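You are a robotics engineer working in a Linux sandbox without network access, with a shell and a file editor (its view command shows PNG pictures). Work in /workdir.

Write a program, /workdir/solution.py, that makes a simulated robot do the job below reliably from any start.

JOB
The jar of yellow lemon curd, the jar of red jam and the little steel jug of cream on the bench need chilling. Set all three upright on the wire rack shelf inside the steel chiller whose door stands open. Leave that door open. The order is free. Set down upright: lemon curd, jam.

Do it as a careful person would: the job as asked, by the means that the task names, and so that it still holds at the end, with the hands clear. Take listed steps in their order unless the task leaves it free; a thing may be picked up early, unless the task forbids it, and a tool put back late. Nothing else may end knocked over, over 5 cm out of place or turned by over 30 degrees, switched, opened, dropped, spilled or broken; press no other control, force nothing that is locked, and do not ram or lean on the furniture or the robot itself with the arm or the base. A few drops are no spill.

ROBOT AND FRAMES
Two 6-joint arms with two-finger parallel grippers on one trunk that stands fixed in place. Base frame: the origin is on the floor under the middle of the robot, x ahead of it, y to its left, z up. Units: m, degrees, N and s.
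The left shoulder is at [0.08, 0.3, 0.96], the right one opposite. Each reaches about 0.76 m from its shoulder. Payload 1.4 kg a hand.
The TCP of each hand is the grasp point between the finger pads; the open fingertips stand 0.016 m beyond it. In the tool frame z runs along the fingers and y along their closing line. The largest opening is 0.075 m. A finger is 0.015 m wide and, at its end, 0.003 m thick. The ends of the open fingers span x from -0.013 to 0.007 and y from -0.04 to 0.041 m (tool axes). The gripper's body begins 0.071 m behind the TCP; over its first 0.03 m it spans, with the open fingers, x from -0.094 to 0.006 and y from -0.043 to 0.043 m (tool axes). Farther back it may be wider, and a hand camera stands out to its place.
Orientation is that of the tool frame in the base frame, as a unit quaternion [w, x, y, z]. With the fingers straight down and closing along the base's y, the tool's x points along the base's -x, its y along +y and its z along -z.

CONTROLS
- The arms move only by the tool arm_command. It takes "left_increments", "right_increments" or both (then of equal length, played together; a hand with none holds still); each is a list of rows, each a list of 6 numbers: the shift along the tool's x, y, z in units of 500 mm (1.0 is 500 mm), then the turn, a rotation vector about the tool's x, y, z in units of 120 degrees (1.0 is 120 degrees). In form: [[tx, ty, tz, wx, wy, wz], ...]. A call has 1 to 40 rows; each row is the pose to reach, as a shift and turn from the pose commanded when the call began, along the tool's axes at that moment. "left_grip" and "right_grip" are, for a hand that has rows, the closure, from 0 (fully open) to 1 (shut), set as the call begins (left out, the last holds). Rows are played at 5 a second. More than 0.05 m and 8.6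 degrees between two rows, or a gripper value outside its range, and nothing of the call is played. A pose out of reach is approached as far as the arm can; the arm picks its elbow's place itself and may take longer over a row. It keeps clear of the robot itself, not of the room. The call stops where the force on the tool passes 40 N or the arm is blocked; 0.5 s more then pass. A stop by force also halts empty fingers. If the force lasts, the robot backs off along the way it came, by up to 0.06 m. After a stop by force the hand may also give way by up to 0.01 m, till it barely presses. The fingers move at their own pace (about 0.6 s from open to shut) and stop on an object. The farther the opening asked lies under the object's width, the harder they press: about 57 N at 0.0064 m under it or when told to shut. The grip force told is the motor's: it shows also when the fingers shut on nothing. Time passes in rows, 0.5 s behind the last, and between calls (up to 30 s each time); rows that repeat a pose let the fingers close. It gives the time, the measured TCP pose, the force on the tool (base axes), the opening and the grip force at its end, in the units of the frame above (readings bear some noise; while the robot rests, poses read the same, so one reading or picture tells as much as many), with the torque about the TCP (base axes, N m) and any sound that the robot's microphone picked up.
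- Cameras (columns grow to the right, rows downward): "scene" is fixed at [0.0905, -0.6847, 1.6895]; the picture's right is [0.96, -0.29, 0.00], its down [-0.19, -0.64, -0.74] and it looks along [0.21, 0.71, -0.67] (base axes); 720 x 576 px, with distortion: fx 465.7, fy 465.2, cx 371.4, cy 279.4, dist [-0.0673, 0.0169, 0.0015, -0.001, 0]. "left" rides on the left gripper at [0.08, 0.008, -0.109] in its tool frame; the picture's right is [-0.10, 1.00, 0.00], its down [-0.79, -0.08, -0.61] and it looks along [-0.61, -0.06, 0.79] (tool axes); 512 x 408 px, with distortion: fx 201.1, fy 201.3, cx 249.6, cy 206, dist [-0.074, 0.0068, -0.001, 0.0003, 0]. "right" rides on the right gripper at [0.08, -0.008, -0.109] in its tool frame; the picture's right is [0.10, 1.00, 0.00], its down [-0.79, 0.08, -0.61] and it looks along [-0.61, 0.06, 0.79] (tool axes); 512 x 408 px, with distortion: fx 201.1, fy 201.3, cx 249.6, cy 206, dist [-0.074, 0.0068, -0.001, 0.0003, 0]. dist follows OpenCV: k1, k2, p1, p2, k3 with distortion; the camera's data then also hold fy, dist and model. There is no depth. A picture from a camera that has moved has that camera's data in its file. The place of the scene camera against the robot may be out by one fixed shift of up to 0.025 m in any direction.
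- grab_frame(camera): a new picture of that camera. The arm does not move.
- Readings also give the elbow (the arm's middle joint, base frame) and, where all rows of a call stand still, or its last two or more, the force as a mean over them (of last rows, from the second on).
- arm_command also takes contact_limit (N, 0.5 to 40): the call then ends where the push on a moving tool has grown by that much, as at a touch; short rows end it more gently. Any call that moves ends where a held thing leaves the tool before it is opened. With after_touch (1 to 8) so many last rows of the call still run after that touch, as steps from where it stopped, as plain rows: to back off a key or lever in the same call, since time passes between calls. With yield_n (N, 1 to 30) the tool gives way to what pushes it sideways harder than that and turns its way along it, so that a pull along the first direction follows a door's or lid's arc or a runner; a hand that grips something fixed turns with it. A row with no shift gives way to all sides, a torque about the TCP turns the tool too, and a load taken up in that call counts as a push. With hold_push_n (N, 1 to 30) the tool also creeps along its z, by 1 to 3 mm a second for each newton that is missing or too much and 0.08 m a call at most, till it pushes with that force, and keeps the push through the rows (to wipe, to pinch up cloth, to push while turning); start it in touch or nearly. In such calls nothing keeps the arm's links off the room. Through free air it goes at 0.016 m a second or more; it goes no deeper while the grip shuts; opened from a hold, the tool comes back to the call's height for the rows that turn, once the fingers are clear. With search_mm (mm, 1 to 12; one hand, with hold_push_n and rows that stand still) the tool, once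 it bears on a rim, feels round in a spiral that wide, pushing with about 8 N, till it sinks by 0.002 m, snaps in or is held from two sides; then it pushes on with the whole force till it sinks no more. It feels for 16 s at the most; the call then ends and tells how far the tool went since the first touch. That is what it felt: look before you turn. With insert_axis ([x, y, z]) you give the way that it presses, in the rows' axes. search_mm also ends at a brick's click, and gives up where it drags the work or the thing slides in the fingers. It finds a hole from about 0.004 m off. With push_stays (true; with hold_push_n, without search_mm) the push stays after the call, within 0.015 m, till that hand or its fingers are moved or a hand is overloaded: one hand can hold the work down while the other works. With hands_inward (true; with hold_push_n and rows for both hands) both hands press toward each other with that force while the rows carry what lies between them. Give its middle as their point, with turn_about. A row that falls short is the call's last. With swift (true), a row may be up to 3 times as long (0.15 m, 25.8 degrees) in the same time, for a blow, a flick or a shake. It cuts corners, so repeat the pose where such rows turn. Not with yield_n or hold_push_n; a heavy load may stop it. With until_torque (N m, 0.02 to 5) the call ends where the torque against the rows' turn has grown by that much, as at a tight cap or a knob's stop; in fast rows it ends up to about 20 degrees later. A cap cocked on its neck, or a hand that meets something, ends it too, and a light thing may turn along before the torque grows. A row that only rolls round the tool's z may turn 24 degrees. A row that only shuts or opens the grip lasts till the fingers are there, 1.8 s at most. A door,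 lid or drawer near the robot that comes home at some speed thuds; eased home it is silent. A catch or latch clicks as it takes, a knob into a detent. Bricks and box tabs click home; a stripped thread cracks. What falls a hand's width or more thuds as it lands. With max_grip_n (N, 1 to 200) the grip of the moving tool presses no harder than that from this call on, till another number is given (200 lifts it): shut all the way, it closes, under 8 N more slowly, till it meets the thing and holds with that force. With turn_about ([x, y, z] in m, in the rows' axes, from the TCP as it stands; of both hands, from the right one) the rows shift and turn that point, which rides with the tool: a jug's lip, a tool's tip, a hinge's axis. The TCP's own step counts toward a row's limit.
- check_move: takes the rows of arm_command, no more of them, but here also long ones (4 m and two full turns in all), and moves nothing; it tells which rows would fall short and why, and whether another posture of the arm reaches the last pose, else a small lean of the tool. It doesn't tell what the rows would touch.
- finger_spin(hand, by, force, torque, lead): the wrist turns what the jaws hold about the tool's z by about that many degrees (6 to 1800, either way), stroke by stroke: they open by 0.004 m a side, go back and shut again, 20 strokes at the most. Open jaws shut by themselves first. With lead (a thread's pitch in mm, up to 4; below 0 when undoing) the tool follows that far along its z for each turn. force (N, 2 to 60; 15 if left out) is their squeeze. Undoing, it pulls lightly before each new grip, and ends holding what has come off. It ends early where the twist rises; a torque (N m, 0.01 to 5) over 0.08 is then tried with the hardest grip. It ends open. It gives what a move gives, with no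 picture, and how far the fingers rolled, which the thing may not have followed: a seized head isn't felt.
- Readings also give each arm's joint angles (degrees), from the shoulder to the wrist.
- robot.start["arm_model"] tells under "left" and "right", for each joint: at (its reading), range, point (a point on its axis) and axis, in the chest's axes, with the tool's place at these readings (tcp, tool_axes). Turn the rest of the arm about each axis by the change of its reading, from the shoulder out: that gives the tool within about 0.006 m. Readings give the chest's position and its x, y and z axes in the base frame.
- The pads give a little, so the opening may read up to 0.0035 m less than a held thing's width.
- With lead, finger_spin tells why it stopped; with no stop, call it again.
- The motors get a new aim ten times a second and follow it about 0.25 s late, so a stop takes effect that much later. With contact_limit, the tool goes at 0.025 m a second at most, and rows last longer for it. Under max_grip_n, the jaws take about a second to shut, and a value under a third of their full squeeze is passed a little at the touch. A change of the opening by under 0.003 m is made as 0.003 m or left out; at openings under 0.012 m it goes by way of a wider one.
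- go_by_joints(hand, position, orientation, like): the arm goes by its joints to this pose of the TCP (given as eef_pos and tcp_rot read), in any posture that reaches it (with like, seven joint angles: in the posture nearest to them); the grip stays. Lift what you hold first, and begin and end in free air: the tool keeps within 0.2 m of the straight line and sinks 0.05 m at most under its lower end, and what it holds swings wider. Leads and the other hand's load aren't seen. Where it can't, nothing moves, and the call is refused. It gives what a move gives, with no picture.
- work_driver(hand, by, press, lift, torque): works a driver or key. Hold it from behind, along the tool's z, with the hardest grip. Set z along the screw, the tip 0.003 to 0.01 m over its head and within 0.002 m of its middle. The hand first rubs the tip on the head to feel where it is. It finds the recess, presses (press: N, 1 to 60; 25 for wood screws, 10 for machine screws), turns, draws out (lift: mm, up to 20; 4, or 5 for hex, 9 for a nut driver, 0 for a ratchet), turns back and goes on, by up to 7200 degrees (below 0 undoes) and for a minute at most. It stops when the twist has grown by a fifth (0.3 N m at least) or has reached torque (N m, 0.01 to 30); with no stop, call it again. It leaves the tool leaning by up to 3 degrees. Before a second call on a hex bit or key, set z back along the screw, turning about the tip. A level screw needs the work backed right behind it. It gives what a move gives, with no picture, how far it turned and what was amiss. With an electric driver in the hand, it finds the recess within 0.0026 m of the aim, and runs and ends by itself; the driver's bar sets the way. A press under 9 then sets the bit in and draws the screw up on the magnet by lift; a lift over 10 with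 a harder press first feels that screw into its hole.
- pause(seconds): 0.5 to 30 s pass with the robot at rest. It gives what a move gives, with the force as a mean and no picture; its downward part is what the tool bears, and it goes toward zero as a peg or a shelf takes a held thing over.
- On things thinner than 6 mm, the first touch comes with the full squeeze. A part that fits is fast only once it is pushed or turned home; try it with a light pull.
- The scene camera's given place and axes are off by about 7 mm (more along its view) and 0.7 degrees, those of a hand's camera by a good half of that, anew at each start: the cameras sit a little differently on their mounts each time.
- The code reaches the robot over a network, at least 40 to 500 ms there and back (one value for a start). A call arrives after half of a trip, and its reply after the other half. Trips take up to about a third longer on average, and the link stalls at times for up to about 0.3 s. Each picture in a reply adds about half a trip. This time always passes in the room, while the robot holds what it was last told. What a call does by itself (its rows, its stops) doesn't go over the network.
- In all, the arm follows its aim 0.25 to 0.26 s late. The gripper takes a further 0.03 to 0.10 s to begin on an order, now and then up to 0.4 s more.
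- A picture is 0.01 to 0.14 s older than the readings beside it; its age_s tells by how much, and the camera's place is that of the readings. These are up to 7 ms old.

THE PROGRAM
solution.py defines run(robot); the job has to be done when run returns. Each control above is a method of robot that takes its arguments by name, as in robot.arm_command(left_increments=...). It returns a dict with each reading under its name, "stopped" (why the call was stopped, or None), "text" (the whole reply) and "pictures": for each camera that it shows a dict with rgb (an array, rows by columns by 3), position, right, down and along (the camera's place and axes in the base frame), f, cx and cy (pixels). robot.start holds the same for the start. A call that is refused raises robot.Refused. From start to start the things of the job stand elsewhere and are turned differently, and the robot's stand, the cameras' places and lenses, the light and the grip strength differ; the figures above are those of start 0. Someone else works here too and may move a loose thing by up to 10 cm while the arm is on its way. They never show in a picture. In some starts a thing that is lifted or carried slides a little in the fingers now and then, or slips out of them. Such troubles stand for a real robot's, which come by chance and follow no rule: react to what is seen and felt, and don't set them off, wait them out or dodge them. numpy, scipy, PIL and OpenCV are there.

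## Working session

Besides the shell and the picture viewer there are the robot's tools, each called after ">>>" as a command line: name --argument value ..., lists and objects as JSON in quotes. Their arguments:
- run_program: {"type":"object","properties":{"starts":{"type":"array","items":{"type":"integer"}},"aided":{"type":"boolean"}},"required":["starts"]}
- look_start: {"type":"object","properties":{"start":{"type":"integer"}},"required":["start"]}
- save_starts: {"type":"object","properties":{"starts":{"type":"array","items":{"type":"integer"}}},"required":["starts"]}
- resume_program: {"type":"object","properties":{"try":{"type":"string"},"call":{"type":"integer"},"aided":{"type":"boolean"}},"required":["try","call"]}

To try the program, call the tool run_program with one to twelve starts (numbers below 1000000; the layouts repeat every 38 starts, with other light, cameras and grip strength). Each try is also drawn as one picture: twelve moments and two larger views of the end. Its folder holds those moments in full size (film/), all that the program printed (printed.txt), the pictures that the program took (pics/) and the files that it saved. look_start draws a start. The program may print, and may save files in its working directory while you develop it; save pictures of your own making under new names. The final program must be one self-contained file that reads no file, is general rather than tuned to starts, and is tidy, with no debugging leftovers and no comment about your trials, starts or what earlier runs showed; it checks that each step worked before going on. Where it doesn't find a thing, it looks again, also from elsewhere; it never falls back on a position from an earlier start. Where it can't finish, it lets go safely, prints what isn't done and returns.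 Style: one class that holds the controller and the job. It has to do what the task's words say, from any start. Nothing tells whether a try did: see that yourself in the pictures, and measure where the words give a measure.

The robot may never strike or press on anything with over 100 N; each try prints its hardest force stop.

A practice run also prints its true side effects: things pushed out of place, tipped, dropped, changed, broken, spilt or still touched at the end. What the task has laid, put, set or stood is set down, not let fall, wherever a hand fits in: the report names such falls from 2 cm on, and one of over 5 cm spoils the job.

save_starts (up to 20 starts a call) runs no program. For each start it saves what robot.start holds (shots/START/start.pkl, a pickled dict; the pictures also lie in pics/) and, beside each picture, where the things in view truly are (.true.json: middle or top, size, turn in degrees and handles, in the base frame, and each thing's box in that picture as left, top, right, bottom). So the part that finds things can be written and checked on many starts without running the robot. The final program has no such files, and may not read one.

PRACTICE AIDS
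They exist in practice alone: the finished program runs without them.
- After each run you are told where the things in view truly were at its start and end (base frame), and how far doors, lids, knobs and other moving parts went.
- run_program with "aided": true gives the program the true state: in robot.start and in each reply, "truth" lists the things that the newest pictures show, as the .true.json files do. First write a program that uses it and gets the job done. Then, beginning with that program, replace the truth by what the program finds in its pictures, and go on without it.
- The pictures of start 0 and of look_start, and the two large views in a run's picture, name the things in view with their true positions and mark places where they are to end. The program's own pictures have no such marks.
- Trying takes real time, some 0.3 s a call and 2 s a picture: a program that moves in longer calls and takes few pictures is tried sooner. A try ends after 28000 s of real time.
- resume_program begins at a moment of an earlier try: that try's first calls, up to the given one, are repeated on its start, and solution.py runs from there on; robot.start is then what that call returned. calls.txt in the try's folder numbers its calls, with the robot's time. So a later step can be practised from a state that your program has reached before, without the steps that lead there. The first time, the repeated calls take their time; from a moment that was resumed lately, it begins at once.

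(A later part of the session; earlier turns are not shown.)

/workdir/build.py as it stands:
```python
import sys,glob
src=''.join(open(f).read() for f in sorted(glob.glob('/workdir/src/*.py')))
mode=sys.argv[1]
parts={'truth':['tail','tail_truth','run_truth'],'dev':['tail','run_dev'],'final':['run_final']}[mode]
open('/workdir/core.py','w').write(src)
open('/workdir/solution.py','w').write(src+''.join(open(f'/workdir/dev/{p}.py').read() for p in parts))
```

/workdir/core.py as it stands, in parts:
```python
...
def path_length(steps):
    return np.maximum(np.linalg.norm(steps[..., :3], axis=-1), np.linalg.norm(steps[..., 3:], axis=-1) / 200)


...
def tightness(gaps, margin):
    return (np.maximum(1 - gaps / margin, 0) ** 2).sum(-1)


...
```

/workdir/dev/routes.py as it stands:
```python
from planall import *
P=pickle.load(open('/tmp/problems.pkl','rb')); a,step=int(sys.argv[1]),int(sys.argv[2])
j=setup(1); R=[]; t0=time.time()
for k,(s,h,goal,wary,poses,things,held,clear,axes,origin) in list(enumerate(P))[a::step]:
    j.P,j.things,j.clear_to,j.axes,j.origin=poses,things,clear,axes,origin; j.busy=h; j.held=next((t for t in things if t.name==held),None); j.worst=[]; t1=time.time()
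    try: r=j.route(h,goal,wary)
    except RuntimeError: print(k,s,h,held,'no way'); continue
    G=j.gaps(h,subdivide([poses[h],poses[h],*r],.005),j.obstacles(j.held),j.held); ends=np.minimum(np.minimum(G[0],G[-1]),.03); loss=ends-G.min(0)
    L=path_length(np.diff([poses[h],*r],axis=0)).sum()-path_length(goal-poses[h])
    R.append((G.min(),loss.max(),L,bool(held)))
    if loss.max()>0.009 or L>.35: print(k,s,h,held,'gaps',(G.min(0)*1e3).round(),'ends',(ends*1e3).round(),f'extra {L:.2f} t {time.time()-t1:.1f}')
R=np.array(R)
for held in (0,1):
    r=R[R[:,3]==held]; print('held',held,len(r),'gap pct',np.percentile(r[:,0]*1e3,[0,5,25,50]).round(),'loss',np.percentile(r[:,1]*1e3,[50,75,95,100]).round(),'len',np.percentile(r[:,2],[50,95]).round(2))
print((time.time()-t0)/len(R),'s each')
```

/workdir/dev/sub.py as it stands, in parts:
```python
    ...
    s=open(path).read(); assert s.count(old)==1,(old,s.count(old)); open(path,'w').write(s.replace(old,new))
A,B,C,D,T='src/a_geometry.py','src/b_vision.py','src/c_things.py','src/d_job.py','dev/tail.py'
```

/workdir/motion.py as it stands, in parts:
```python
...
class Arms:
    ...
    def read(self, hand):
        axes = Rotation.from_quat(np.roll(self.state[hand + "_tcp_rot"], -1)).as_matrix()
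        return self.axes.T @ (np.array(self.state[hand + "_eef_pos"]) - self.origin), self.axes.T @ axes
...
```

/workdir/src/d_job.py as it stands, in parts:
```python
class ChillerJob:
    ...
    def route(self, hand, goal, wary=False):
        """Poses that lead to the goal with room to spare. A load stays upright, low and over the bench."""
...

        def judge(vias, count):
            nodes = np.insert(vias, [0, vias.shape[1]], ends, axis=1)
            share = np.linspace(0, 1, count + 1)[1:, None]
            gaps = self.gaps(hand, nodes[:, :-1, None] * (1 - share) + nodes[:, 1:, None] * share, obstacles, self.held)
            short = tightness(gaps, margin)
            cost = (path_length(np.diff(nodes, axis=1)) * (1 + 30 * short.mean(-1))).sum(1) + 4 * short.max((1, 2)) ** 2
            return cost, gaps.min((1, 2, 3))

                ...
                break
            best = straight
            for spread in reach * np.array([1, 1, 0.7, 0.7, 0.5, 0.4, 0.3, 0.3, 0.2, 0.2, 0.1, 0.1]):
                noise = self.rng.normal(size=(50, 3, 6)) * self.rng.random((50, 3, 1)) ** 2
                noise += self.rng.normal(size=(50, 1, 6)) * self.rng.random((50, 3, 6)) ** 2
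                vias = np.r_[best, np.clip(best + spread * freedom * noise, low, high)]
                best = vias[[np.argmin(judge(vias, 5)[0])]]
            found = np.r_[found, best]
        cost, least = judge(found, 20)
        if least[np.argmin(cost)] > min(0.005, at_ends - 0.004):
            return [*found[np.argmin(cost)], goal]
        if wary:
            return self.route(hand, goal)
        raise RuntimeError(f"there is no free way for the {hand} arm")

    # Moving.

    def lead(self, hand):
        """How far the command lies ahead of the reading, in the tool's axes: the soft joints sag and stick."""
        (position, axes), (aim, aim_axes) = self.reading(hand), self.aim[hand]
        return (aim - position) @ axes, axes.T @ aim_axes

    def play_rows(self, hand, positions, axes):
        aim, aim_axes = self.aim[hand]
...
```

```bash
cd /workdir && python - <<'E'
src=open('src/d_job.py').read()
a=src.index('        def judge(vias'); b=src.index('    # Moving.')
new='''        wanted = np.minimum(self.gaps(hand, ends, obstacles, self.held).min(0), 0.025)

        def judge(vias, count):
            """The cost of each route, and by how much its narrowest place falls short of the room that is wanted."""
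            nodes = np.insert(vias, [0, vias.shape[1]], ends, axis=1)
            share = np.linspace(0, 1, count + 1)[1:, None]
            gaps = self.gaps(hand, nodes[:, :-1, None] * (1 - share) + nodes[:, 1:, None] * share, obstacles, self.held)
            lack = np.maximum(wanted - gaps, 0).max((1, 2, 3))
            toll = 1 + 30 * tightness(gaps, margin).mean(-1)
            return (path_length(np.diff(nodes, axis=1)) * toll).sum(1) + 150 * lack, lack

        found = straight = np.linspace(*ends, 5)[None, 1:-1]
        for reach in (0.1, 0.15, 0.2, 0.1, 0.15, 0.25):
            best = straight
            for spread in reach * np.repeat([1, 0.7, 0.5, 0.3, 0.2, 0.1], 3):
                noise = self.rng.normal(size=(40, 3, 6)) * self.rng.random((40, 3, 1)) ** 2
                noise += self.rng.normal(size=(40, 1, 6)) * self.rng.random((40, 3, 6)) ** 2
                vias = np.r_[best, np.clip(best + spread * freedom * noise, low, high)]
                best = vias[[np.argmin(judge(vias, 6)[0])]]
            found = np.r_[found, best]
            cost, lack = judge(found, 20)
            if lack[np.argmin(cost)] < 0.004:
                break
        if lack[np.argmin(cost)] < 0.017:
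            return [*found[np.argmin(cost)], goal]
        if wary:
            return self.route(hand, goal)
        raise RuntimeError(f"there is no free way for the {hand} arm")

'''
open('src/d_job.py','w').write(src[:a]+new+src[b:])
E
python build.py dev; sed -i 's/loss.max()>0.009 or L>.35/loss.max()>0.007 or L>.5/' dev/routes.py; (python dev/routes.py 0 2 > /tmp/r0.txt 2>&1 & python dev/routes.py 1 2 > /tmp/r1.txt 2>&1; wait; cat /tmp/r0.txt /tmp/r1.txt)
```

```text
2 0 left None gaps [41. 35. 49. 41.] ends [30. 30. 30. 30.] extra 0.72 t 0.4
4 0 left jam gaps [41. 16. 50. 17.  8.] ends [30. 30. 30. 30.  8.] extra 0.14 t 3.0
66 5 left jam gaps [86. 19. 59. 20. 11.] ends [30. 27. 30. 30. 11.] extra 0.27 t 3.1
90 6 left None gaps [ 54.  59. 110.   4.] ends [30. 30. 30.  4.] extra 0.64 t 0.4
92 6 left None gaps [ 65.  45. 110.   4.] ends [30. 30. 30.  4.] extra 0.67 t 0.4
94 6 left None gaps [ 55.  65. 110.   4.] ends [30. 30. 30.  4.] extra 0.77 t 0.4
96 6 left None gaps [120.  65. 110.   4.] ends [30. 30. 30.  4.] extra 0.76 t 0.4
260 20 left None gaps [46. 37. 49. 61.] ends [30. 30. 30. 30.] extra 0.57 t 0.4
276 20 left None gaps [55. 28. 39. 37.] ends [30. 29. 30. 30.] extra 0.60 t 0.4
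346 25 right None gaps [85. 42. 89. 35.] ends [30. 30. 30. 30.] extra 0.54 t 0.4
held 0 197 gap pct [ 0. 22. 27. 35.] loss [-5.  0.  0.  3.] len [0.01 0.45]
held 1 67 gap pct [-11.   6.  11.  20.] loss [ 0.  0.  3. 14.] len [0.02 0.13]
0.45982136690255365 s each
53 4 left jam gaps [122.  19.  51.  24.  11.] ends [30. 27. 30. 30. 11.] extra 0.24 t 3.2
273 20 right None gaps [62. 27. 41. 32.] ends [30. 30. 30. 30.] extra 0.62 t 0.4
433 30 right None gaps [148.  41.  48.  35.] ends [30. 30. 30. 30.] extra 0.56 t 0.4
held 0 201 gap pct [ 4. 19. 27. 35.] loss [-5.  0.  0.  3.] len [0.01 0.22]
held 1 62 gap pct [ 9. 11. 11. 20.] loss [0. 0. 0. 9.] len [0.01 0.08]
0.45297146115466214 s each
```

```bash
cd /workdir && python - <<'E'
from dev.sub import *
sub(D,'''            """The cost of each route, and by how much its narrowest place falls short of the room that is wanted."""''','''            """The cost of each route, and the room that it leaves at the least."""''')
sub(D,'share = np.linspace(0, 1, count + 1)[1:, None]','share = np.linspace(0, 1, count)[:, None]')
sub(D,'''            lack = np.maximum(wanted - gaps, 0).max((1, 2, 3))
            toll = 1 + 30 * tightness(gaps, margin).mean(-1)
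            return (path_length(np.diff(nodes, axis=1)) * toll).sum(1) + 150 * lack, lack
''','''            tolls = path_length(np.diff(nodes, axis=1)) * (1 + 30 * tightness(gaps, margin).mean(-1))
            return tolls.sum(1) + 150 * (wanted - gaps).max((1, 2, 3)).clip(0), gaps.min((1, 2))
''')
sub(D,'judge(vias, 6)','judge(vias, 7)')
sub(D,'''            cost, lack = judge(found, 20)
            if lack[np.argmin(cost)] < 0.004:
                break
        if lack[np.argmin(cost)] < 0.017:
''','''            cost, least = judge(found, 20)
            if all(least[np.argmin(cost)] > wanted - 0.004):
                break
        if all(least[np.argmin(cost)] > np.minimum(wanted - 0.004, 0.006)):
''')
E
python build.py dev; (python dev/routes.py 0 2 > /tmp/r0.txt 2>&1 & python dev/routes.py 1 2 > /tmp/r1.txt 2>&1; wait; cat /tmp/r0.txt /tmp/r1.txt)
```

```text
2 0 left None gaps [46. 31. 47. 44.] ends [30. 30. 30. 30.] extra 0.73 t 0.5
4 0 left jam gaps [37. 16. 50. 18.  8.] ends [30. 30. 30. 30.  8.] extra 0.15 t 3.5
66 5 left jam gaps [121.  19.  59.  23.  11.] ends [30. 27. 30. 30. 11.] extra 0.21 t 3.5
114 8 left jam gaps [93. 22. 39. 27. 11.] ends [30. 30. 30. 30. 11.] extra 0.25 t 0.6
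206 15 left None gaps [46. 39. 37. 36.] ends [30. 30. 30. 30.] extra 0.59 t 0.5
260 20 left None gaps [43. 38. 48. 60.] ends [30. 30. 30. 30.] extra 0.64 t 0.5
held 0 197 gap pct [ 0. 22. 28. 35.] loss [-5.  0.  0.  0.] len [0.01 0.21]
held 1 67 gap pct [-11.   6.  11.  20.] loss [ 0.  0.  3. 14.] len [0.01 0.13]
0.5392513437704607 s each
53 4 left jam gaps [122.  19.  51.  24.  11.] ends [30. 27. 30. 30. 11.] extra 0.24 t 3.6
held 0 201 gap pct [ 4. 19. 27. 35.] loss [-5.  0.  0.  6.] len [0.01 0.15]
held 1 62 gap pct [ 9. 11. 11. 20.] loss [0. 0. 0. 9.] len [0.01 0.05]
0.5289874221888785 s each
```

>>> run_program --starts '[76,78,79,80,81,83,84,85]' --aided true

```text
start 76: the program ran to its end; ended at 311 s after 233 calls; force stops 0; side effects: none; picture: runs/029_start76/film.png
truly, at the start (base frame, m): little milk jug middle [0.375, 0.078, 0.93], turned -4.0 degrees; lemon curd jar middle [0.346, 0.182, 0.957], turned -105.0 degrees; strawberry jam jar middle [0.392, -0.065, 0.957], turned 8.0 degrees; blast chiller door middle [0.146, 0.419, 1.105], turned to 90.0 degrees (shut 0.0, open 100.0); right dough roll middle [0.35, -0.321, 0.92], turned 90.0 degrees; dough prover door middle [0.448, -0.401, 1.106], turned to 0.0 degrees (shut 0.0, open 100.0); small dough roll tray middle [0.35, -0.271, 0.906], turned -90.0 degrees; left dough roll middle [0.35, -0.221, 0.92], turned 90.0 degrees; water jug middle [0.386, -0.747, 0.965], turned -130.0 degrees; spare lids drawer middle [0.474, 0.18, 0.711], slid to 0.0 (shut 0.0, open 0.42); blast chiller switch middle [0.425, 0.02, 1.346], turned to 0.0 degrees (shut 0.0, open 24.0)
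truly, at the end (base frame, m): little milk jug middle [0.512, 0.063, 1.09], turned -40.0 degrees; lemon curd jar middle [0.499, 0.191, 1.117], turned -133.0 degrees; strawberry jam jar middle [0.502, 0.32, 1.117], turned 8.0 degrees; left dough roll middle [0.35, -0.221, 0.92], turned 90.0 degrees; right dough roll middle [0.35, -0.321, 0.92], turned 90.0 degrees; blast chiller door middle [0.146, 0.419, 1.105], turned to 90.0 degrees (shut 0.0, open 100.0); small dough roll tray middle [0.35, -0.271, 0.906], turned -90.0 degrees; dough prover door middle [0.448, -0.401, 1.106], turned to 0.0 degrees (shut 0.0, open 100.0); blast chiller switch middle [0.425, 0.02, 1.346], turned to 0.0 degrees (shut 0.0, open 24.0); prover water dish middle [0.54, -0.49, 0.968], turned 90.0 degrees; mint leaves drawer middle [0.078, 0.389, 1.462], slid to 0.0 (shut 0.0, open 0.115); spare lids drawer middle [0.474, 0.18, 0.711], slid to 0.0 (shut 0.0, open 0.42)
truly, parts that move: blast chiller door turns from 0 (shut) to 100 (open) degrees: 90 at the start, 90 to 90 on the way, 90 at the end; dough prover door turns from 0 (shut) to 100 (open) degrees: 0 at the start, 0 to 0 on the way, 0 at the end; spare lids drawer slides from 0 (shut) to 420 (open) mm: 0 at the start, 0 to 0 on the way, 0 at the end; blast chiller switch turns from 0 (shut) to 24 (open) degrees: 0 at the start, 0 to 0 on the way, 0 at the end; mint leaves drawer slides from 0 (shut) to 115 (open) mm: 0 at the start, 0 to 0 on the way, 0 at the end; silver pearls drawer slides from 0 (shut) to 115 (open) mm: 0 at the start, 0 to 0 on the way, 0 at the end
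309 END cpu 45

start 78: the program ran to its end; ended at 319 s after 255 calls; force stops 0; side effects: none; picture: runs/029_start78/film.png
truly, at the start (base frame, m): little milk jug middle [0.449, -0.078, 0.93], turned -12.0 degrees; blast chiller shelf top [0.7, 0.19, 1.06], turned 90.0 degrees; lemon curd jar middle [0.474, 0.06, 0.957], turned -39.0 degrees; strawberry jam jar middle [0.467, -0.179, 0.957], turned 87.0 degrees; left dough roll middle [0.45, -0.295, 0.92], turned 90.0 degrees; small dough roll tray middle [0.45, -0.345, 0.906], turned -90.0 degrees; right dough roll middle [0.45, -0.395, 0.92], turned 90.0 degrees; blast chiller door middle [0.246, 0.419, 1.105], turned to 90.0 degrees (shut 0.0, open 100.0); spare lids drawer middle [0.574, 0.18, 0.711], slid to 0.0 (shut 0.0, open 0.42); dough prover door middle [0.548, -0.401, 1.106], turned to 0.0 degrees (shut 0.0, open 100.0); prover water dish middle [0.64, -0.49, 0.968], turned 90.0 degrees; bulk cupboard left door middle [0.428, -0.358, 0.501], turned to 0.0 degrees (shut 0.0, open 100.0)
truly, at the end (base frame, m): little milk jug middle [0.617, 0.311, 1.09], turned -9.0 degrees; lemon curd jar middle [0.609, 0.187, 1.117], turned -52.0 degrees; strawberry jam jar middle [0.609, 0.063, 1.117], turned 92.0 degrees; blast chiller door middle [0.246, 0.419, 1.105], turned to 90.0 degrees (shut 0.0, open 100.0); left dough roll middle [0.45, -0.295, 0.92], turned 90.0 degrees; small dough roll tray middle [0.45, -0.345, 0.906], turned -90.0 degrees; right dough roll middle [0.45, -0.395, 0.92], turned 90.0 degrees; dough prover door middle [0.548, -0.401, 1.106], turned to 0.0 degrees (shut 0.0, open 100.0); mint leaves drawer middle [0.178, 0.389, 1.462], slid to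 0.0 (shut 0.0, open 0.115)
truly, parts that move: blast chiller door turns from 0 (shut) to 100 (open) degrees: 90 at the start, 90 to 90 on the way, 90 at the end; spare lids drawer slides from 0 (shut) to 420 (open) mm: 0 at the start, 0 to 0 on the way, 0 at the end; dough prover door turns from 0 (shut) to 100 (open) degrees: 0 at the start, 0 to 0 on the way, 0 at the end; bulk cupboard left door turns from 0 (shut) to 100 (open) degrees: 0 at the start, 0 to 0 on the way, 0 at the end; mint leaves drawer slides from 0 (shut) to 115 (open) mm: 0 at the start, 0 to 0 on the way, 0 at the end; blast chiller switch turns from 0 (shut) to 24 (open) degrees: 0 at the start, 0 to 0 on the way, 0 at the end
128 MOVED strawberry jam jar (5 36 0) tilt 0 approach
128 close jam (-5 -38 1)  
Trouble: the jam is no longer where it was.
317 END cpu 52

start 79: the program ran to its end; ended at 999 s after 593 calls; force stops 4, the hardest at 43 N; side effects: little jug tipped; spilled 39 ml or g; something was spilt; picture: runs/029_start79/film.png
truly, at the start (base frame, m): little milk jug middle [0.483, 0.0, 0.93], turned -17.0 degrees; blast chiller shelf top [0.75, 0.34, 1.06], turned 90.0 degrees; lemon curd jar middle [0.502, 0.183, 0.957], turned -21.0 degrees; strawberry jam jar middle [0.543, -0.113, 0.957], turned 164.0 degrees; small dough roll tray middle [0.5, -0.275, 0.906], turned -90.0 degrees; right dough roll middle [0.5, -0.325, 0.92], turned 90.0 degrees; left dough roll middle [0.5, -0.225, 0.92], turned 90.0 degrees; spare lids drawer middle [0.624, 0.33, 0.711], slid to 0.0 (shut 0.0, open 0.42); dough prover door middle [0.598, -0.251, 1.106], turned to 0.0 degrees (shut 0.0, open 100.0); prover water dish middle [0.69, -0.34, 0.968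], turned 90.0 degrees; water jug middle [0.536, -0.597, 0.965], turned -130.0 degrees; bulk cupboard left door middle [0.478, -0.208, 0.501], turned to 0.0 degrees (shut 0.0, open 100.0)
truly, at the end (base frame, m): little milk jug middle [0.498, 0.031, 0.92], turned -49.0 degrees; blast chiller shelf top [0.75, 0.34, 1.06], turned 90.0 degrees; lemon curd jar middle [0.653, 0.213, 1.117], turned -20.0 degrees; strawberry jam jar middle [0.654, 0.468, 1.117], turned 163.0 degrees; blast chiller door middle [0.296, 0.569, 1.105], turned to 90.0 degrees (shut 0.0, open 100.0); left dough roll middle [0.5, -0.225, 0.92], turned 90.0 degrees; right dough roll middle [0.5, -0.325, 0.92], turned 90.0 degrees; small dough roll tray middle [0.5, -0.275, 0.906], turned -90.0 degrees; dough prover door middle [0.598, -0.251, 1.106], turned to -0.0 degrees (shut 0.0, open 100.0); blast chiller switch middle [0.575, 0.17, 1.346], turned to 0.0 degrees (shut 0.0, open 24.0)
truly, parts that move: spare lids drawer slides from 0 (shut) to 420 (open) mm: 0 at the start, 0 to 0 on the way, 0 at the end; dough prover door turns from 0 (shut) to 100 (open) degrees: 0 at the start, 0 to 0 on the way, -0 at the end; bulk cupboard left door turns from 0 (shut) to 100 (open) degrees: 0 at the start, 0 to 0 on the way, 0 at the end; blast chiller switch turns from 0 (shut) to 24 (open) degrees: 0 at the start, 0 to 0 on the way, 0 at the end; blast chiller door turns from 0 (shut) to 100 (open) degrees: 90 at the start, 90 to 90 on the way, 90 at the end; dough prover switch turns from 0 (shut) to 24 (open) degrees: 0 at the start, 0 to 0 on the way, 0 at the end; mint leaves drawer slides from 0 (shut) to 115 (open) mm: 0 at the start, 0 to 0 on the way, 0 at the end; silver pearls drawer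 slides from 0 (shut) to 115 (open) mm: 0 at the start, 0 to 0 on the way, 0 at the end
4 (left hand): the force on the tool passed its limit at 40 N (the readings are from after the stop); the commanded pose is now the measured one.
446 survey jug (187 5 10) handle 127 tilt 95
459 survey jug (187 5 10) handle 127 tilt 95
459 PLAN jug l 14.77 (94 -296) h-6 p28 -> RELAY (2) h-24
Trouble: something is in the way of the left arm.
476 survey jug (187 5 10) handle 127 tilt 95
486 survey jug LOST
501 survey jug LOST
513 survey jug (187 5 10) handle 127 tilt 95
531 survey jug (187 5 10) handle -131 tilt 95
531 PLAN jug l 12.24 (94 -296) h-6 p28 -> RELAY (80) h0
Trouble: something is in the way of the left arm.
547 survey jug (187 1 10) handle -131 tilt 95
561 survey jug LOST
574 survey jug LOST
590 survey jug (184 5 10) handle 127 tilt 95
609 survey jug LOST
623 survey jug LOST
636 survey jug (187 5 10) handle -131 tilt 95
654 survey jug LOST
669 survey jug (187 5 10) handle 127 tilt 95
683 survey jug (187 5 10) handle 127 tilt 95
683 PLAN jug l 14.75 (94 -296) h-6 p28 -> RELAY (2) h-24
696 TEXT approach 4 (left hand): the force on the tool passed i (11 -288 964) []
Trouble: the left arm was stopped in row 4 (left hand): the force on the tool passed its limit at 40 N (the readings are from after the stop); the commanded pose is now the measured one.
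702 survey jug LOST
717 survey jug LOST
731 survey jug (187 5 10) handle 127 tilt 95
750 survey jug LOST
763 survey jug LOST
778 survey jug (187 5 10) handle 127 tilt 95
800 survey jug LOST
814 survey jug LOST
830 survey jug (187 5 10) handle -131 tilt 95
849 survey jug LOST
864 survey jug LOST
877 survey jug (187 5 10) handle 127 tilt 95
898 survey jug (187 5 10) handle -131 tilt 95
898 PLAN jug l 12.22 (94 -296) h-6 p28 -> RELAY (80) h0
Trouble: something is in the way of the left arm.
919 survey jug (187 1 10) handle -131 tilt 95
934 survey jug (187 1 10) handle 127 tilt 95
934 PLAN jug l 17.89 (94 -300) h-6 p28 -> RELAY (2) h-24
948 TEXT approach 3 (left hand): the force on the tool passed i (11 -292 964) []
Trouble: the left arm was stopped in row 3 (left hand): the force on the tool passed its limit at 40 N (the readings are from after the stop); the commanded pose is now the measured one.
954 survey jug LOST
970 survey jug LOST
Trouble: something is in the way of the left arm.
Trouble: something is in the way of the left arm.
Trouble: something is in the way of the left arm.
Trouble: something is in the way of the left arm.
Not done: the jug has not been seen to stand on the rack.
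999 END cpu 495

start 80: the program ran to its end; ended at 254 s after 237 calls; force stops 0; side effects: none; picture: runs/029_start80/film.png
truly, at the start (base frame, m): little milk jug middle [0.352, 0.096, 0.93], turned -178.0 degrees; lemon curd jar middle [0.365, 0.223, 0.957], turned 59.0 degrees; strawberry jam jar middle [0.363, -0.052, 0.957], turned -164.0 degrees; blast chiller door middle [0.146, 0.419, 1.105], turned to 90.0 degrees (shut 0.0, open 100.0); dough prover door middle [0.448, -0.401, 1.106], turned to 0.0 degrees (shut 0.0, open 100.0); right dough roll middle [0.35, -0.268, 0.92], turned 90.0 degrees; small dough roll tray middle [0.35, -0.218, 0.906], turned -90.0 degrees; prover water dish middle [0.54, -0.49, 0.968], turned 90.0 degrees; water jug middle [0.386, -0.747, 0.965], turned -130.0 degrees; left dough roll middle [0.35, -0.168, 0.92], turned 90.0 degrees; spare lids drawer middle [0.474, 0.18, 0.711], slid to 0.0 (shut 0.0, open 0.42); dough prover switch middle [0.455, -0.56, 1.346], turned to 0.0 degrees (shut 0.0, open 24.0); blast chiller switch middle [0.425, 0.02, 1.346], turned to 0.0 degrees (shut 0.0, open 24.0)
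truly, at the end (base frame, m): little milk jug middle [0.494, 0.069, 1.09], turned 154.0 degrees; lemon curd jar middle [0.513, 0.319, 1.117], turned 82.0 degrees; strawberry jam jar middle [0.501, 0.193, 1.117], turned -159.0 degrees; right dough roll middle [0.35, -0.268, 0.92], turned 90.0 degrees; blast chiller door middle [0.146, 0.419, 1.105], turned to 90.0 degrees (shut 0.0, open 100.0); small dough roll tray middle [0.35, -0.218, 0.906], turned -90.0 degrees; left dough roll middle [0.35, -0.168, 0.92], turned 90.0 degrees; dough prover door middle [0.448, -0.401, 1.106], turned to 0.0 degrees (shut 0.0, open 100.0); prover water dish middle [0.54, -0.49, 0.968], turned 90.0 degrees; blast chiller switch middle [0.425, 0.02, 1.346], turned to 0.0 degrees (shut 0.0, open 24.0); mint leaves drawer middle [0.078, 0.389, 1.462], slid to 0.0 (shut 0.0, open 0.115); spare lids drawer middle [0.474, 0.18, 0.711], slid to 0.0 (shut 0.0, open 0.42)
truly, parts that move: blast chiller door turns from 0 (shut) to 100 (open) degrees: 90 at the start, 90 to 90 on the way, 90 at the end; dough prover door turns from 0 (shut) to 100 (open) degrees: 0 at the start, 0 to 0 on the way, 0 at the end; spare lids drawer slides from 0 (shut) to 420 (open) mm: 0 at the start, 0 to 0 on the way, 0 at the end; dough prover switch turns from 0 (shut) to 24 (open) degrees: 0 at the start, 0 to 0 on the way, 0 at the end; blast chiller switch turns from 0 (shut) to 24 (open) degrees: 0 at the start, 0 to 0 on the way, 0 at the end; mint leaves drawer slides from 0 (shut) to 115 (open) mm: 0 at the start, 0 to 0 on the way, 0 at the end
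253 END cpu 41

start 81: the program ran to its end; ended at 321 s after 290 calls; force stops 0; side effects: none; picture: runs/029_start81/film.png
truly, at the start (base frame, m): little milk jug middle [0.351, 0.058, 0.93], turned -89.0 degrees; blast chiller shelf top [0.6, 0.19, 1.06], turned 90.0 degrees; lemon curd jar middle [0.368, 0.216, 0.957], turned 115.0 degrees; strawberry jam jar middle [0.364, -0.062, 0.957], turned -2.0 degrees; blast chiller door middle [0.146, 0.419, 1.105], turned to 90.0 degrees (shut 0.0, open 100.0); dough prover door middle [0.448, -0.401, 1.106], turned to 0.0 degrees (shut 0.0, open 100.0); right dough roll middle [0.35, -0.283, 0.92], turned 90.0 degrees; small dough roll tray middle [0.35, -0.233, 0.906], turned -90.0 degrees; prover water dish middle [0.54, -0.49, 0.968], turned 90.0 degrees; left dough roll middle [0.35, -0.183, 0.92], turned 90.0 degrees; water jug middle [0.386, -0.747, 0.965], turned -130.0 degrees; spare lids drawer middle [0.474, 0.18, 0.711], slid to 0.0 (shut 0.0, open 0.42); blast chiller switch middle [0.425, 0.02, 1.346], turned to 0.0 degrees (shut 0.0, open 24.0)
truly, at the end (base frame, m): little milk jug middle [0.512, 0.06, 1.09], turned -34.0 degrees; lemon curd jar middle [0.506, 0.315, 1.117], turned 146.0 degrees; strawberry jam jar middle [0.508, 0.191, 1.117], turned 3.0 degrees; right dough roll middle [0.35, -0.283, 0.92], turned 90.0 degrees; blast chiller door middle [0.146, 0.419, 1.105], turned to 90.0 degrees (shut 0.0, open 100.0); small dough roll tray middle [0.35, -0.233, 0.906], turned -90.0 degrees; left dough roll middle [0.35, -0.183, 0.92], turned 90.0 degrees; dough prover door middle [0.448, -0.401, 1.106], turned to 0.0 degrees (shut 0.0, open 100.0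); blast chiller switch middle [0.425, 0.02, 1.346], turned to 0.0 degrees (shut 0.0, open 24.0); prover water dish middle [0.54, -0.49, 0.968], turned 90.0 degrees; mint leaves drawer middle [0.078, 0.389, 1.462], slid to 0.0 (shut 0.0, open 0.115); spare lids drawer middle [0.474, 0.18, 0.711], slid to 0.0 (shut 0.0, open 0.42)
truly, parts that move: blast chiller door turns from 0 (shut) to 100 (open) degrees: 90 at the start, 90 to 90 on the way, 90 at the end; dough prover door turns from 0 (shut) to 100 (open) degrees: 0 at the start, 0 to 0 on the way, 0 at the end; spare lids drawer slides from 0 (shut) to 420 (open) mm: 0 at the start, 0 to 0 on the way, 0 at the end; blast chiller switch turns from 0 (shut) to 24 (open) degrees: 0 at the start, 0 to 0 on the way, 0 at the end; mint leaves drawer slides from 0 (shut) to 115 (open) mm: 0 at the start, 0 to 0 on the way, 0 at the end; silver pearls drawer slides from 0 (shut) to 115 (open) mm: 0 at the start, 0 to 0 on the way, 0 at the end
180 PLAN jug l 0.37 (-80 -119) h-66 p45 -> RELAY (-122) h24
241 MOVED little milk jug (5 8 -36) tilt 0 shift
321 END cpu 56

start 83: the program ran to its end; ended at 253 s after 216 calls; force stops 0; side effects: none; picture: runs/029_start83/film.png
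truly, at the start (base frame, m): little milk jug middle [0.518, 0.098, 0.93], turned -113.0 degrees; lemon curd jar middle [0.539, 0.218, 0.957], turned -72.0 degrees; strawberry jam jar middle [0.527, -0.034, 0.957], turned 0.0 degrees; small dough roll tray middle [0.5, -0.2, 0.906], turned -90.0 degrees; left dough roll middle [0.5, -0.15, 0.92], turned 90.0 degrees; spare lids drawer middle [0.624, 0.33, 0.711], slid to 0.0 (shut 0.0, open 0.42); blast chiller door middle [0.296, 0.569, 1.105], turned to 90.0 degrees (shut 0.0, open 100.0); dough prover door middle [0.598, -0.251, 1.106], turned to 0.0 degrees (shut 0.0, open 100.0); water jug middle [0.536, -0.597, 0.965], turned -130.0 degrees; bulk cupboard left door middle [0.478, -0.208, 0.501], turned to 0.0 degrees (shut 0.0, open 100.0)
truly, at the end (base frame, m): little milk jug middle [0.646, 0.334, 1.09], turned -150.0 degrees; lemon curd jar middle [0.655, 0.47, 1.117], turned -77.0 degrees; strawberry jam jar middle [0.66, 0.213, 1.117], turned -5.0 degrees; blast chiller door middle [0.296, 0.569, 1.105], turned to 90.0 degrees (shut 0.0, open 100.0); right dough roll middle [0.5, -0.25, 0.92], turned 90.0 degrees; small dough roll tray middle [0.5, -0.2, 0.906], turned -90.0 degrees; left dough roll middle [0.5, -0.15, 0.92], turned 90.0 degrees; dough prover door middle [0.598, -0.251, 1.106], turned to 0.0 degrees (shut 0.0, open 100.0)
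truly, parts that move: spare lids drawer slides from 0 (shut) to 420 (open) mm: 0 at the start, 0 to 0 on the way, 0 at the end; blast chiller door turns from 0 (shut) to 100 (open) degrees: 90 at the start, 90 to 90 on the way, 90 at the end; dough prover door turns from 0 (shut) to 100 (open) degrees: 0 at the start, 0 to 0 on the way, 0 at the end; bulk cupboard left door turns from 0 (shut) to 100 (open) degrees: 0 at the start, 0 to 0 on the way, 0 at the end; blast chiller switch turns from 0 (shut) to 24 (open) degrees: 0 at the start, 0 to 0 on the way, 0 at the end; mint leaves drawer slides from 0 (shut) to 115 (open) mm: 0 at the start, 0 to 0 on the way, 0 at the end
251 END cpu 38

start 84: the program ran to its end; ended at 462 s after 312 calls; force stops 0; side effects: none; picture: runs/029_start84/film.png
truly, at the start (base frame, m): little milk jug middle [0.346, 0.01, 0.93], turned 103.0 degrees; lemon curd jar middle [0.346, 0.146, 0.957], turned 83.0 degrees; strawberry jam jar middle [0.35, -0.099, 0.957], turned -151.0 degrees; blast chiller door middle [0.146, 0.419, 1.105], turned to 90.0 degrees (shut 0.0, open 100.0); right dough roll middle [0.35, -0.315, 0.92], turned 90.0 degrees; dough prover door middle [0.448, -0.401, 1.106], turned to 0.0 degrees (shut 0.0, open 100.0); small dough roll tray middle [0.35, -0.265, 0.906], turned -90.0 degrees; left dough roll middle [0.35, -0.215, 0.92], turned 90.0 degrees; prover water dish middle [0.54, -0.49, 0.968], turned 90.0 degrees; water jug middle [0.386, -0.747, 0.965], turned -130.0 degrees; spare lids drawer middle [0.474, 0.18, 0.711], slid to 0.0 (shut 0.0, open 0.42); blast chiller switch middle [0.425, 0.02, 1.346], turned to 0.0 degrees (shut 0.0, open 24.0)
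truly, at the end (base frame, m): little milk jug middle [0.503, 0.31, 1.09], turned -155.0 degrees; lemon curd jar middle [0.503, 0.187, 1.117], turned 64.0 degrees; strawberry jam jar middle [0.506, 0.064, 1.117], turned -156.0 degrees; blast chiller door middle [0.146, 0.419, 1.105], turned to 90.0 degrees (shut 0.0, open 100.0); left dough roll middle [0.35, -0.215, 0.92], turned 90.0 degrees; right dough roll middle [0.35, -0.315, 0.92], turned 90.0 degrees; small dough roll tray middle [0.35, -0.265, 0.906], turned -90.0 degrees; dough prover door middle [0.448, -0.401, 1.106], turned to 0.0 degrees (shut 0.0, open 100.0); blast chiller switch middle [0.425, 0.02, 1.346], turned to 0.0 degrees (shut 0.0, open 24.0); prover water dish middle [0.54, -0.49, 0.968], turned 90.0 degrees; mint leaves drawer middle [0.078, 0.389, 1.462], slid to 0.0 (shut 0.0, open 0.115)
truly, parts that move: blast chiller door turns from 0 (shut) to 100 (open) degrees: 90 at the start, 90 to 90 on the way, 90 at the end; dough prover door turns from 0 (shut) to 100 (open) degrees: 0 at the start, 0 to 0 on the way, 0 at the end; spare lids drawer slides from 0 (shut) to 420 (open) mm: 0 at the start, 0 to 0 on the way, 0 at the end; blast chiller switch turns from 0 (shut) to 24 (open) degrees: 0 at the start, 0 to 0 on the way, 0 at the end; mint leaves drawer slides from 0 (shut) to 115 (open) mm: 0 at the start, 0 to 0 on the way, 0 at the end
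49 MOVED strawberry jam jar (53 -9 0) tilt 0 survey
112 sag lemon curd (9) ('(-3 1 4)', 5)
132 TEXT put  (72 0 1183) ['right hand o(row 1: the arm is stretched; short by 0.009 m and 1.0 degre']
265 PLAN jug l 0.31 (-85 -186) h-72 p45 -> RELAY (-278) h-30
334 MOVED little milk jug (0 0 -36) tilt 0 shift
405 sag jug (9) ('(-5 1 8)', 7)
Trouble: the jug is not seen where it was set down.
459 END cpu 71

start 85: the program ran to its end; ended at 240 s after 211 calls; force stops 0; side effects: none; picture: runs/029_start85/film.png
truly, at the start (base frame, m): little milk jug middle [0.454, 0.147, 0.93], turned -136.0 degrees; lemon curd jar middle [0.487, 0.255, 0.957], turned 18.0 degrees; strawberry jam jar middle [0.478, 0.032, 0.957], turned 16.0 degrees; right dough roll middle [0.45, -0.215, 0.92], turned 90.0 degrees; small dough roll tray middle [0.45, -0.165, 0.906], turned -90.0 degrees; left dough roll middle [0.45, -0.115, 0.92], turned 90.0 degrees; blast chiller door middle [0.246, 0.469, 1.105], turned to 90.0 degrees (shut 0.0, open 100.0); spare lids drawer middle [0.574, 0.23, 0.711], slid to 0.0 (shut 0.0, open 0.42); dough prover door middle [0.548, -0.351, 1.106], turned to 0.0 degrees (shut 0.0, open 100.0); prover water dish middle [0.64, -0.44, 0.968], turned 90.0 degrees; bulk cupboard left door middle [0.428, -0.308, 0.501], turned to 0.0 degrees (shut 0.0, open 100.0); water jug middle [0.486, -0.697, 0.965], turned -130.0 degrees
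truly, at the end (base frame, m): little milk jug middle [0.588, 0.234, 1.09], turned -158.0 degrees; lemon curd jar middle [0.606, 0.364, 1.117], turned 18.0 degrees; strawberry jam jar middle [0.603, 0.111, 1.117], turned 13.0 degrees; blast chiller door middle [0.246, 0.469, 1.105], turned to 90.0 degrees (shut 0.0, open 100.0); right dough roll middle [0.45, -0.215, 0.92], turned 90.0 degrees; small dough roll tray middle [0.45, -0.165, 0.906], turned -90.0 degrees; left dough roll middle [0.45, -0.115, 0.92], turned 90.0 degrees; dough prover door middle [0.548, -0.351, 1.106], turned to 0.0 degrees (shut 0.0, open 100.0); mint leaves drawer middle [0.178, 0.439, 1.462], slid to 0.0 (shut 0.0, open 0.115); blast chiller switch middle [0.525, 0.07, 1.346], turned to 0.0 degrees (shut 0.0, open 24.0)
truly, parts that move: blast chiller door turns from 0 (shut) to 100 (open) degrees: 90 at the start, 90 to 90 on the way, 90 at the end; spare lids drawer slides from 0 (shut) to 420 (open) mm: 0 at the start, 0 to 0 on the way, 0 at the end; dough prover door turns from 0 (shut) to 100 (open) degrees: 0 at the start, 0 to 0 on the way, 0 at the end; bulk cupboard left door turns from 0 (shut) to 100 (open) degrees: 0 at the start, 0 to 0 on the way, 0 at the end; blast chiller switch turns from 0 (shut) to 24 (open) degrees: 0 at the start, 0 to 0 on the way, 0 at the end; mint leaves drawer slides from 0 (shut) to 115 (open) mm: 0 at the start, 0 to 0 on the way, 0 at the end
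Trouble: the jug is not seen where it was set down.
239 END cpu 43
```

```bash
cd /workdir && grep -v "look survey" runs/029_start79/log.txt | cut -c1-220 | head -90; head -40 runs/029_start79/printed.txt | cut -c1-200
```

```text
6 route park left (80 119 46 63) [[-0.26, -0.03, 0.96, 2.99, 66.76, 0.2], [-0.28, -0.09, 1.05, -10.28, 52.4, 0.13], [-0.3, -0.08, 1.07, -13.29, 46.18, 0.07], [-0.34, -0.05, 1.08, -18.67, 38.0, 0.0]]
15 route park right (71 111 45 55) [[-0.26, -0.62, 0.99, 9.48, 60.31, 0.33], [-0.27, -0.64, 1.02, 17.05, 54.69, 0.22], [-0.31, -0.63, 1.05, 26.91, 45.7, 0.11], [-0.34, -0.59, 1.08, 30.32, 38.0, 0.0]]
19 survey lemon curd (0 -2 1)  
19 survey jam (1 0 1)  
19 survey jug (-2 1 0) handle -1 
19 PLAN lemon curd l 0.01 (-78 -159) h0 p2 -> rack (125) h0
19 route shift left (88 148 44 66) [[-0.29, -0.08, 1.07, -17.68, 34.33, 3.46], [-0.26, -0.11, 1.06, -11.94, 32.27, 2.3], [-0.23, -0.13, 1.04, -6.84, 28.44, 1.15], [-0.2, -0.16, 1.02, 0.0, 25.0, 0.0]]
37 survey lemon curd (0 0 1)  
37 survey jam (1 -1 1)  
37 survey jug (-2 0 0) handle -1 
37 PLAN lemon curd l 0.01 (-78 -157) h0 p2 -> rack (125) h0
37 route approach left (56 57 99 35) [[-0.2, -0.14, 1.02, 1.33, 19.64, 0.69], [-0.18, -0.15, 1.02, 1.6, 13.86, 0.46], [-0.19, -0.16, 1.02, 0.8, 6.63, 0.23], [-0.16, -0.16, 1.01, 0.0, 2.0, 0.0]]
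44 MOVED lemon curd jar (22 -65 0) tilt 0 approach
44 #6 look approach left True (0 -2 0) [0.5 0.2 0.1]
44 close lemon curd (-22 65 1)  
45 grip 0.0 0.075 [-0.162 -0.158  1.011 -0.228  2.507  0.104]
49 survey lemon curd (-1 0 1)  
49 survey jam (1 -2 1)  
49 survey jug (-2 2 0) handle -1 
49 PLAN jam l 0.04 (-36 -455) h0 p6 -> rack (125) h0
49 route shift left (52 43 78 52) [[-0.22, -0.22, 1.02, -3.21, 6.83, 0.24], [-0.21, -0.29, 1.03, -4.04, 9.09, 0.16], [-0.2, -0.39, 1.04, 2.5, 17.05, 0.08], [-0.18, -0.45, 1.04, 0.0, 25.0, 0.0]]
62 survey lemon curd (-1 2 1)  
62 survey jam (1 0 1)  
62 survey jug (1 1 0) handle -1 
62 PLAN jam l 0.04 (-36 -453) h0 p6 -> rack (125) h0
62 route approach left (84 42 92 35) [[-0.17, -0.46, 1.03, -0.12, 19.46, 0.69], [-0.15, -0.45, 1.03, 0.09, 14.27, 0.46], [-0.14, -0.45, 1.01, 0.15, 10.58, 0.23], [-0.12, -0.45, 1.01, 0.0, 6.0, 0.0]]
68 #13 look approach left True (-0 -2 -1) [0.6 0.1 0.1]
68 close jam (-0 0 2)  
72 #14 look approach left True (0 -0 -1) [ 0.2  0.2 -0.1]
72 close jam (-0 -0 2)  
75 #15 look approach left True (0 0 -0) [-0.  -0.3 -0. ]
75 close jam (0 0 1)  
79 grip 1.0 0.0634 [-0.036 -0.453  1.001  0.082  6.133  0.12 ]
86 route put left (52 50 58 31 17) [[-0.08, -0.45, 1.08, 12.84, 4.79, -0.34], [-0.08, -0.18, 1.18, 27.0, 3.86, -0.23], [-0.08, 0.04, 1.18, -6.89, 2.93, -0.11], [-0.06, 0.13, 1.18, 0.0, 2.0, 0.0]]
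105 #16 look put left True (3 -1 -4) [-0.1  0.6 -3. ]
105 sag jam (7) ('(3 2 8)', 4)
123 grip 0.0 0.0746 [0.073 0.125 1.169 0.045 1.785 0.818]
132 #17 look shift left True (-0 -1 3) [ 0.3 -0.1 -0.2]
132 PLAN lemon curd l 0.00 (-57 -220) h0 p6 -> rack (-125) h0
132 route shift left (118 59 69 33) [[-0.12, 0.05, 1.16, -1.42, 17.86, -0.18], [-0.17, -0.11, 1.07, -7.02, 17.21, -0.12], [-0.2, -0.21, 1.03, 2.02, 22.49, -0.06], [-0.17, -0.22, 1.02, 0.0, 25.0, 0.0]]
139 survey lemon curd (2 -2 1)  
139 survey jam (2 1 1)  
139 survey jug (1 0 0) handle -1 
139 PLAN lemon curd l 0.00 (-54 -224) h0 p6 -> rack (-125) h0
139 route approach left (101 121 120 35) [[-0.17, -0.21, 1.02, -0.84, 18.76, 1.87], [-0.17, -0.22, 1.02, -0.58, 15.7, 1.25], [-0.16, -0.23, 1.02, -0.08, 10.8, 0.62], [-0.14, -0.22, 1.01, 0.0, 6.0, 0.0]]
145 #21 look approach left True (1 -0 -1) [0.3 0.4 0.1]
145 close lemon curd (4 -2 1)  
148 #22 look approach left True (-0 -0 0) [-0.1  0.1 -0.1]
148 close lemon curd (6 -2 3)  
150 #23 look approach left True (-1 -0 -0) [-0.   0.1 -0.1]
150 close lemon curd (4 -1 3)  
155 grip 1.0 0.0629 [-0.051 -0.223  1.003 -0.14   6.006  0.143]
160 route put left (142 174 65 51 27) [[-0.07, -0.22, 1.04, 0.47, 4.39, -0.13], [-0.08, -0.18, 1.1, -0.58, 3.6, -0.09], [-0.07, -0.14, 1.13, 3.8, 2.8, -0.04], [-0.06, -0.12, 1.18, 0.0, 2.0, 0.0]]
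167 #24 look put left True (2 -1 -4) [ 0.2  0.6 -0.3]
167 sag lemon curd (-3) ('(3 2 4)', 3)
181 grip 0.0 0.0748 [ 0.073 -0.126  1.164 -0.096  2.226  0.266]
190 #25 look shift left True (1 1 3) [ 0.2 -0.3 -0.1]
190 PLAN jug l 0.00 (-110 -337) h0 p11 -> rack (0) h0
190 route shift left (108 129 86 43) [[-0.11, -0.18, 1.12, 7.93, 0.66, -0.39], [-0.16, -0.23, 1.07, 4.25, 7.83, -0.26], [-0.19, -0.28, 1.04, -3.34, 7.51, -0.13], [-0.2, -0.34, 0.98, 0.0, 25.0, 0.0]]
196 survey lemon curd (0 -3 1)  
196 survey jam (-1 0 1)  
196 survey jug (1 -1 0) handle -1 
196 PLAN jug l 0.00 (-110 -338) h0 p11 -> rack (0) h0
196 route approach left (84 109 70 39) [[-0.2, -0.34, 0.98, 0.01, 19.22, 0.71], [-0.21, -0.34, 0.96, 2.75, 16.71, 0.47], [-0.2, -0.34, 0.97, -0.17, 15.52, 0.24], [-0.2, -0.34, 0.95, 0.0, 11.0, 0.0]]
204 #29 look approach left True (0 -1 0) [ 0.7 -0.1  0.1]
204 close jug (0 1 1) handle -1 
206 #30 look approach left True (-1 -1 -0) [0.1 0.  0. ]
206 close jug (-0 1 1) handle -1 
209 #31 look approach left True (-1 -0 -0) [-0.1  0.3 -0.1]
209 close jug (-1 1 1) handle -1 
214 grip 1.0 0.0455 [-0.111 -0.336  0.938 -0.077 11.002  0.069]
217 route put left (110 162 103 72 30) [[-0.12, -0.33, 0.98, 2.39, 11.63, -0.07], [-0.11, -0.16, 1.06, 10.17, 12.42, -0.04], [-0.09, -0.1, 1.08, 14.2, 13.21, -0.02], [-0.07, 0.0, 1.11, 0.0, 14.0, 0.0]]
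220 TEXT put 4 (left hand): the held thing left the tool;  (-118 -317 990) []
222 grip 0.0 0.0749 [-0.118 -0.328  0.998  2.81   9.983 -1.56 ]
227 MOVED little milk jug (15 31 -10) tilt 95 survey
227 survey lemon curd (-3 -1 1)  
227 survey jam (-1 2 1)  
227 survey jug (187 5 10) handle 127 tilt 95
227 PLAN jug l 14.82 (94 -296) h-6 p28 -> RELAY (2) h-24
227 route shift left (70 111 132 45) [[-0.17, -0.32, 1.1, -5.53, 1.42, -1.04], [-0.11, -0.3, 1.1, -6.58, 19.6, -0.7], [-0.07, -0.29, 1.08, -5.43, 30.6, -0.35], [-0.06, -0.28, 1.05, -6.0, 35.0, 0.0]]
243 survey lemon curd (-3 -2 1)  
243 survey jam (-1 1 1)  
243 survey jug (187 5 10) handle -131 tilt 95
243 PLAN jug l 12.24 (94 -296) h-6 p28 -> RELAY (80) h0
243 route approach left (146 59 23 -17) [[-0.06, -0.22, 1.04, -4.28, 13.83, -0.51], [-0.06, -0.31, 0.97, -0.16, 30.89, -0.34], [-0.04, -0.31, 0.97, 2.18, 29.88, -0.17], [0.01, -0.29, 0.96, -6.0, 28.0, 0.0]]
257 TEXT approach 2 (left hand): the force on the tool passed i (11 -288 964) []
259 grip 0.0 0.0748 [-0.008 -0.295  0.963 -4.082 30.667  0.746]
262 survey lemon curd (-3 -3 1)  
262 survey jam (2 0 1)  
262 survey jug (187 5 10) handle -131 tilt 95
44 MOVED lemon curd jar (22 -65 0) tilt 0 approach
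44 close lemon curd (-22 65 1)  
Trouble: the lemon curd is no longer where it was.
105 sag jam (7) ('(3 2 8)', 4)
220 TEXT put 4 (left hand): the held thing left the tool;  (-118 -317 990) []
Trouble: the jug slipped out of the fingers.
227 MOVED little milk jug (15 31 -10) tilt 95 survey
227 survey jug (187 5 10) handle 127 tilt 95
243 survey jug (187 5 10) handle -131 tilt 95
243 PLAN jug l 12.24 (94 -296) h-6 p28 -> RELAY (80) h0
257 TEXT approach 2 (left hand): the force on the tool passed i (11 -288 964) []
Trouble: the left arm was stopped in row 2 (left hand): the force on the tool passed its limit at 43 N (the readings are from after the stop); the commanded pose is now the measured one.
262 survey jug (187 5 10) handle -131 tilt 95
272 survey jug (187 5 10) handle -137 tilt 95
272 PLAN jug l 12.24 (94 -296) h-6 p28 -> RELAY (80) h0
Trouble: something is in the way of the left arm.
288 survey jug (187 5 10) handle -131 tilt 95
297 survey jug LOST
314 survey jug LOST
328 survey jug (187 5 10) handle 127 tilt 95
350 survey jug (187 5 10) handle -131 tilt 95
350 PLAN jug l 12.24 (94 -296) h-6 p28 -> RELAY (80) h0
Trouble: something is in the way of the left arm.
371 survey jug (187 5 10) handle -131 tilt 95
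383 survey jug LOST
397 survey jug LOST
411 survey jug (187 5 10) handle 127 tilt 95
429 survey jug (187 5 10) handle 127 tilt 95
429 PLAN jug l 14.77 (94 -296) h-6 p28 -> RELAY (2) h-24
440 TEXT approach 4 (left hand): the force on the tool passed i (11 -288 964) []
Trouble: the left arm was stopped in row 4 (left hand): the force on the tool passed its limit at 40 N (the readings are from after the stop); the commanded pose is now the measured one.
446 survey jug (187 5 10) handle 127 tilt 95
459 survey jug (187 5 10) handle 127 tilt 95
459 PLAN jug l 14.77 (94 -296) h-6 p28 -> RELAY (2) h-24
Trouble: something is in the way of the left arm.
476 survey jug (187 5 10) handle 127 tilt 95
486 survey jug LOST
501 survey jug LOST
513 survey jug (187 5 10) handle 127 tilt 95
531 survey jug (187 5 10) handle -131 tilt 95
```

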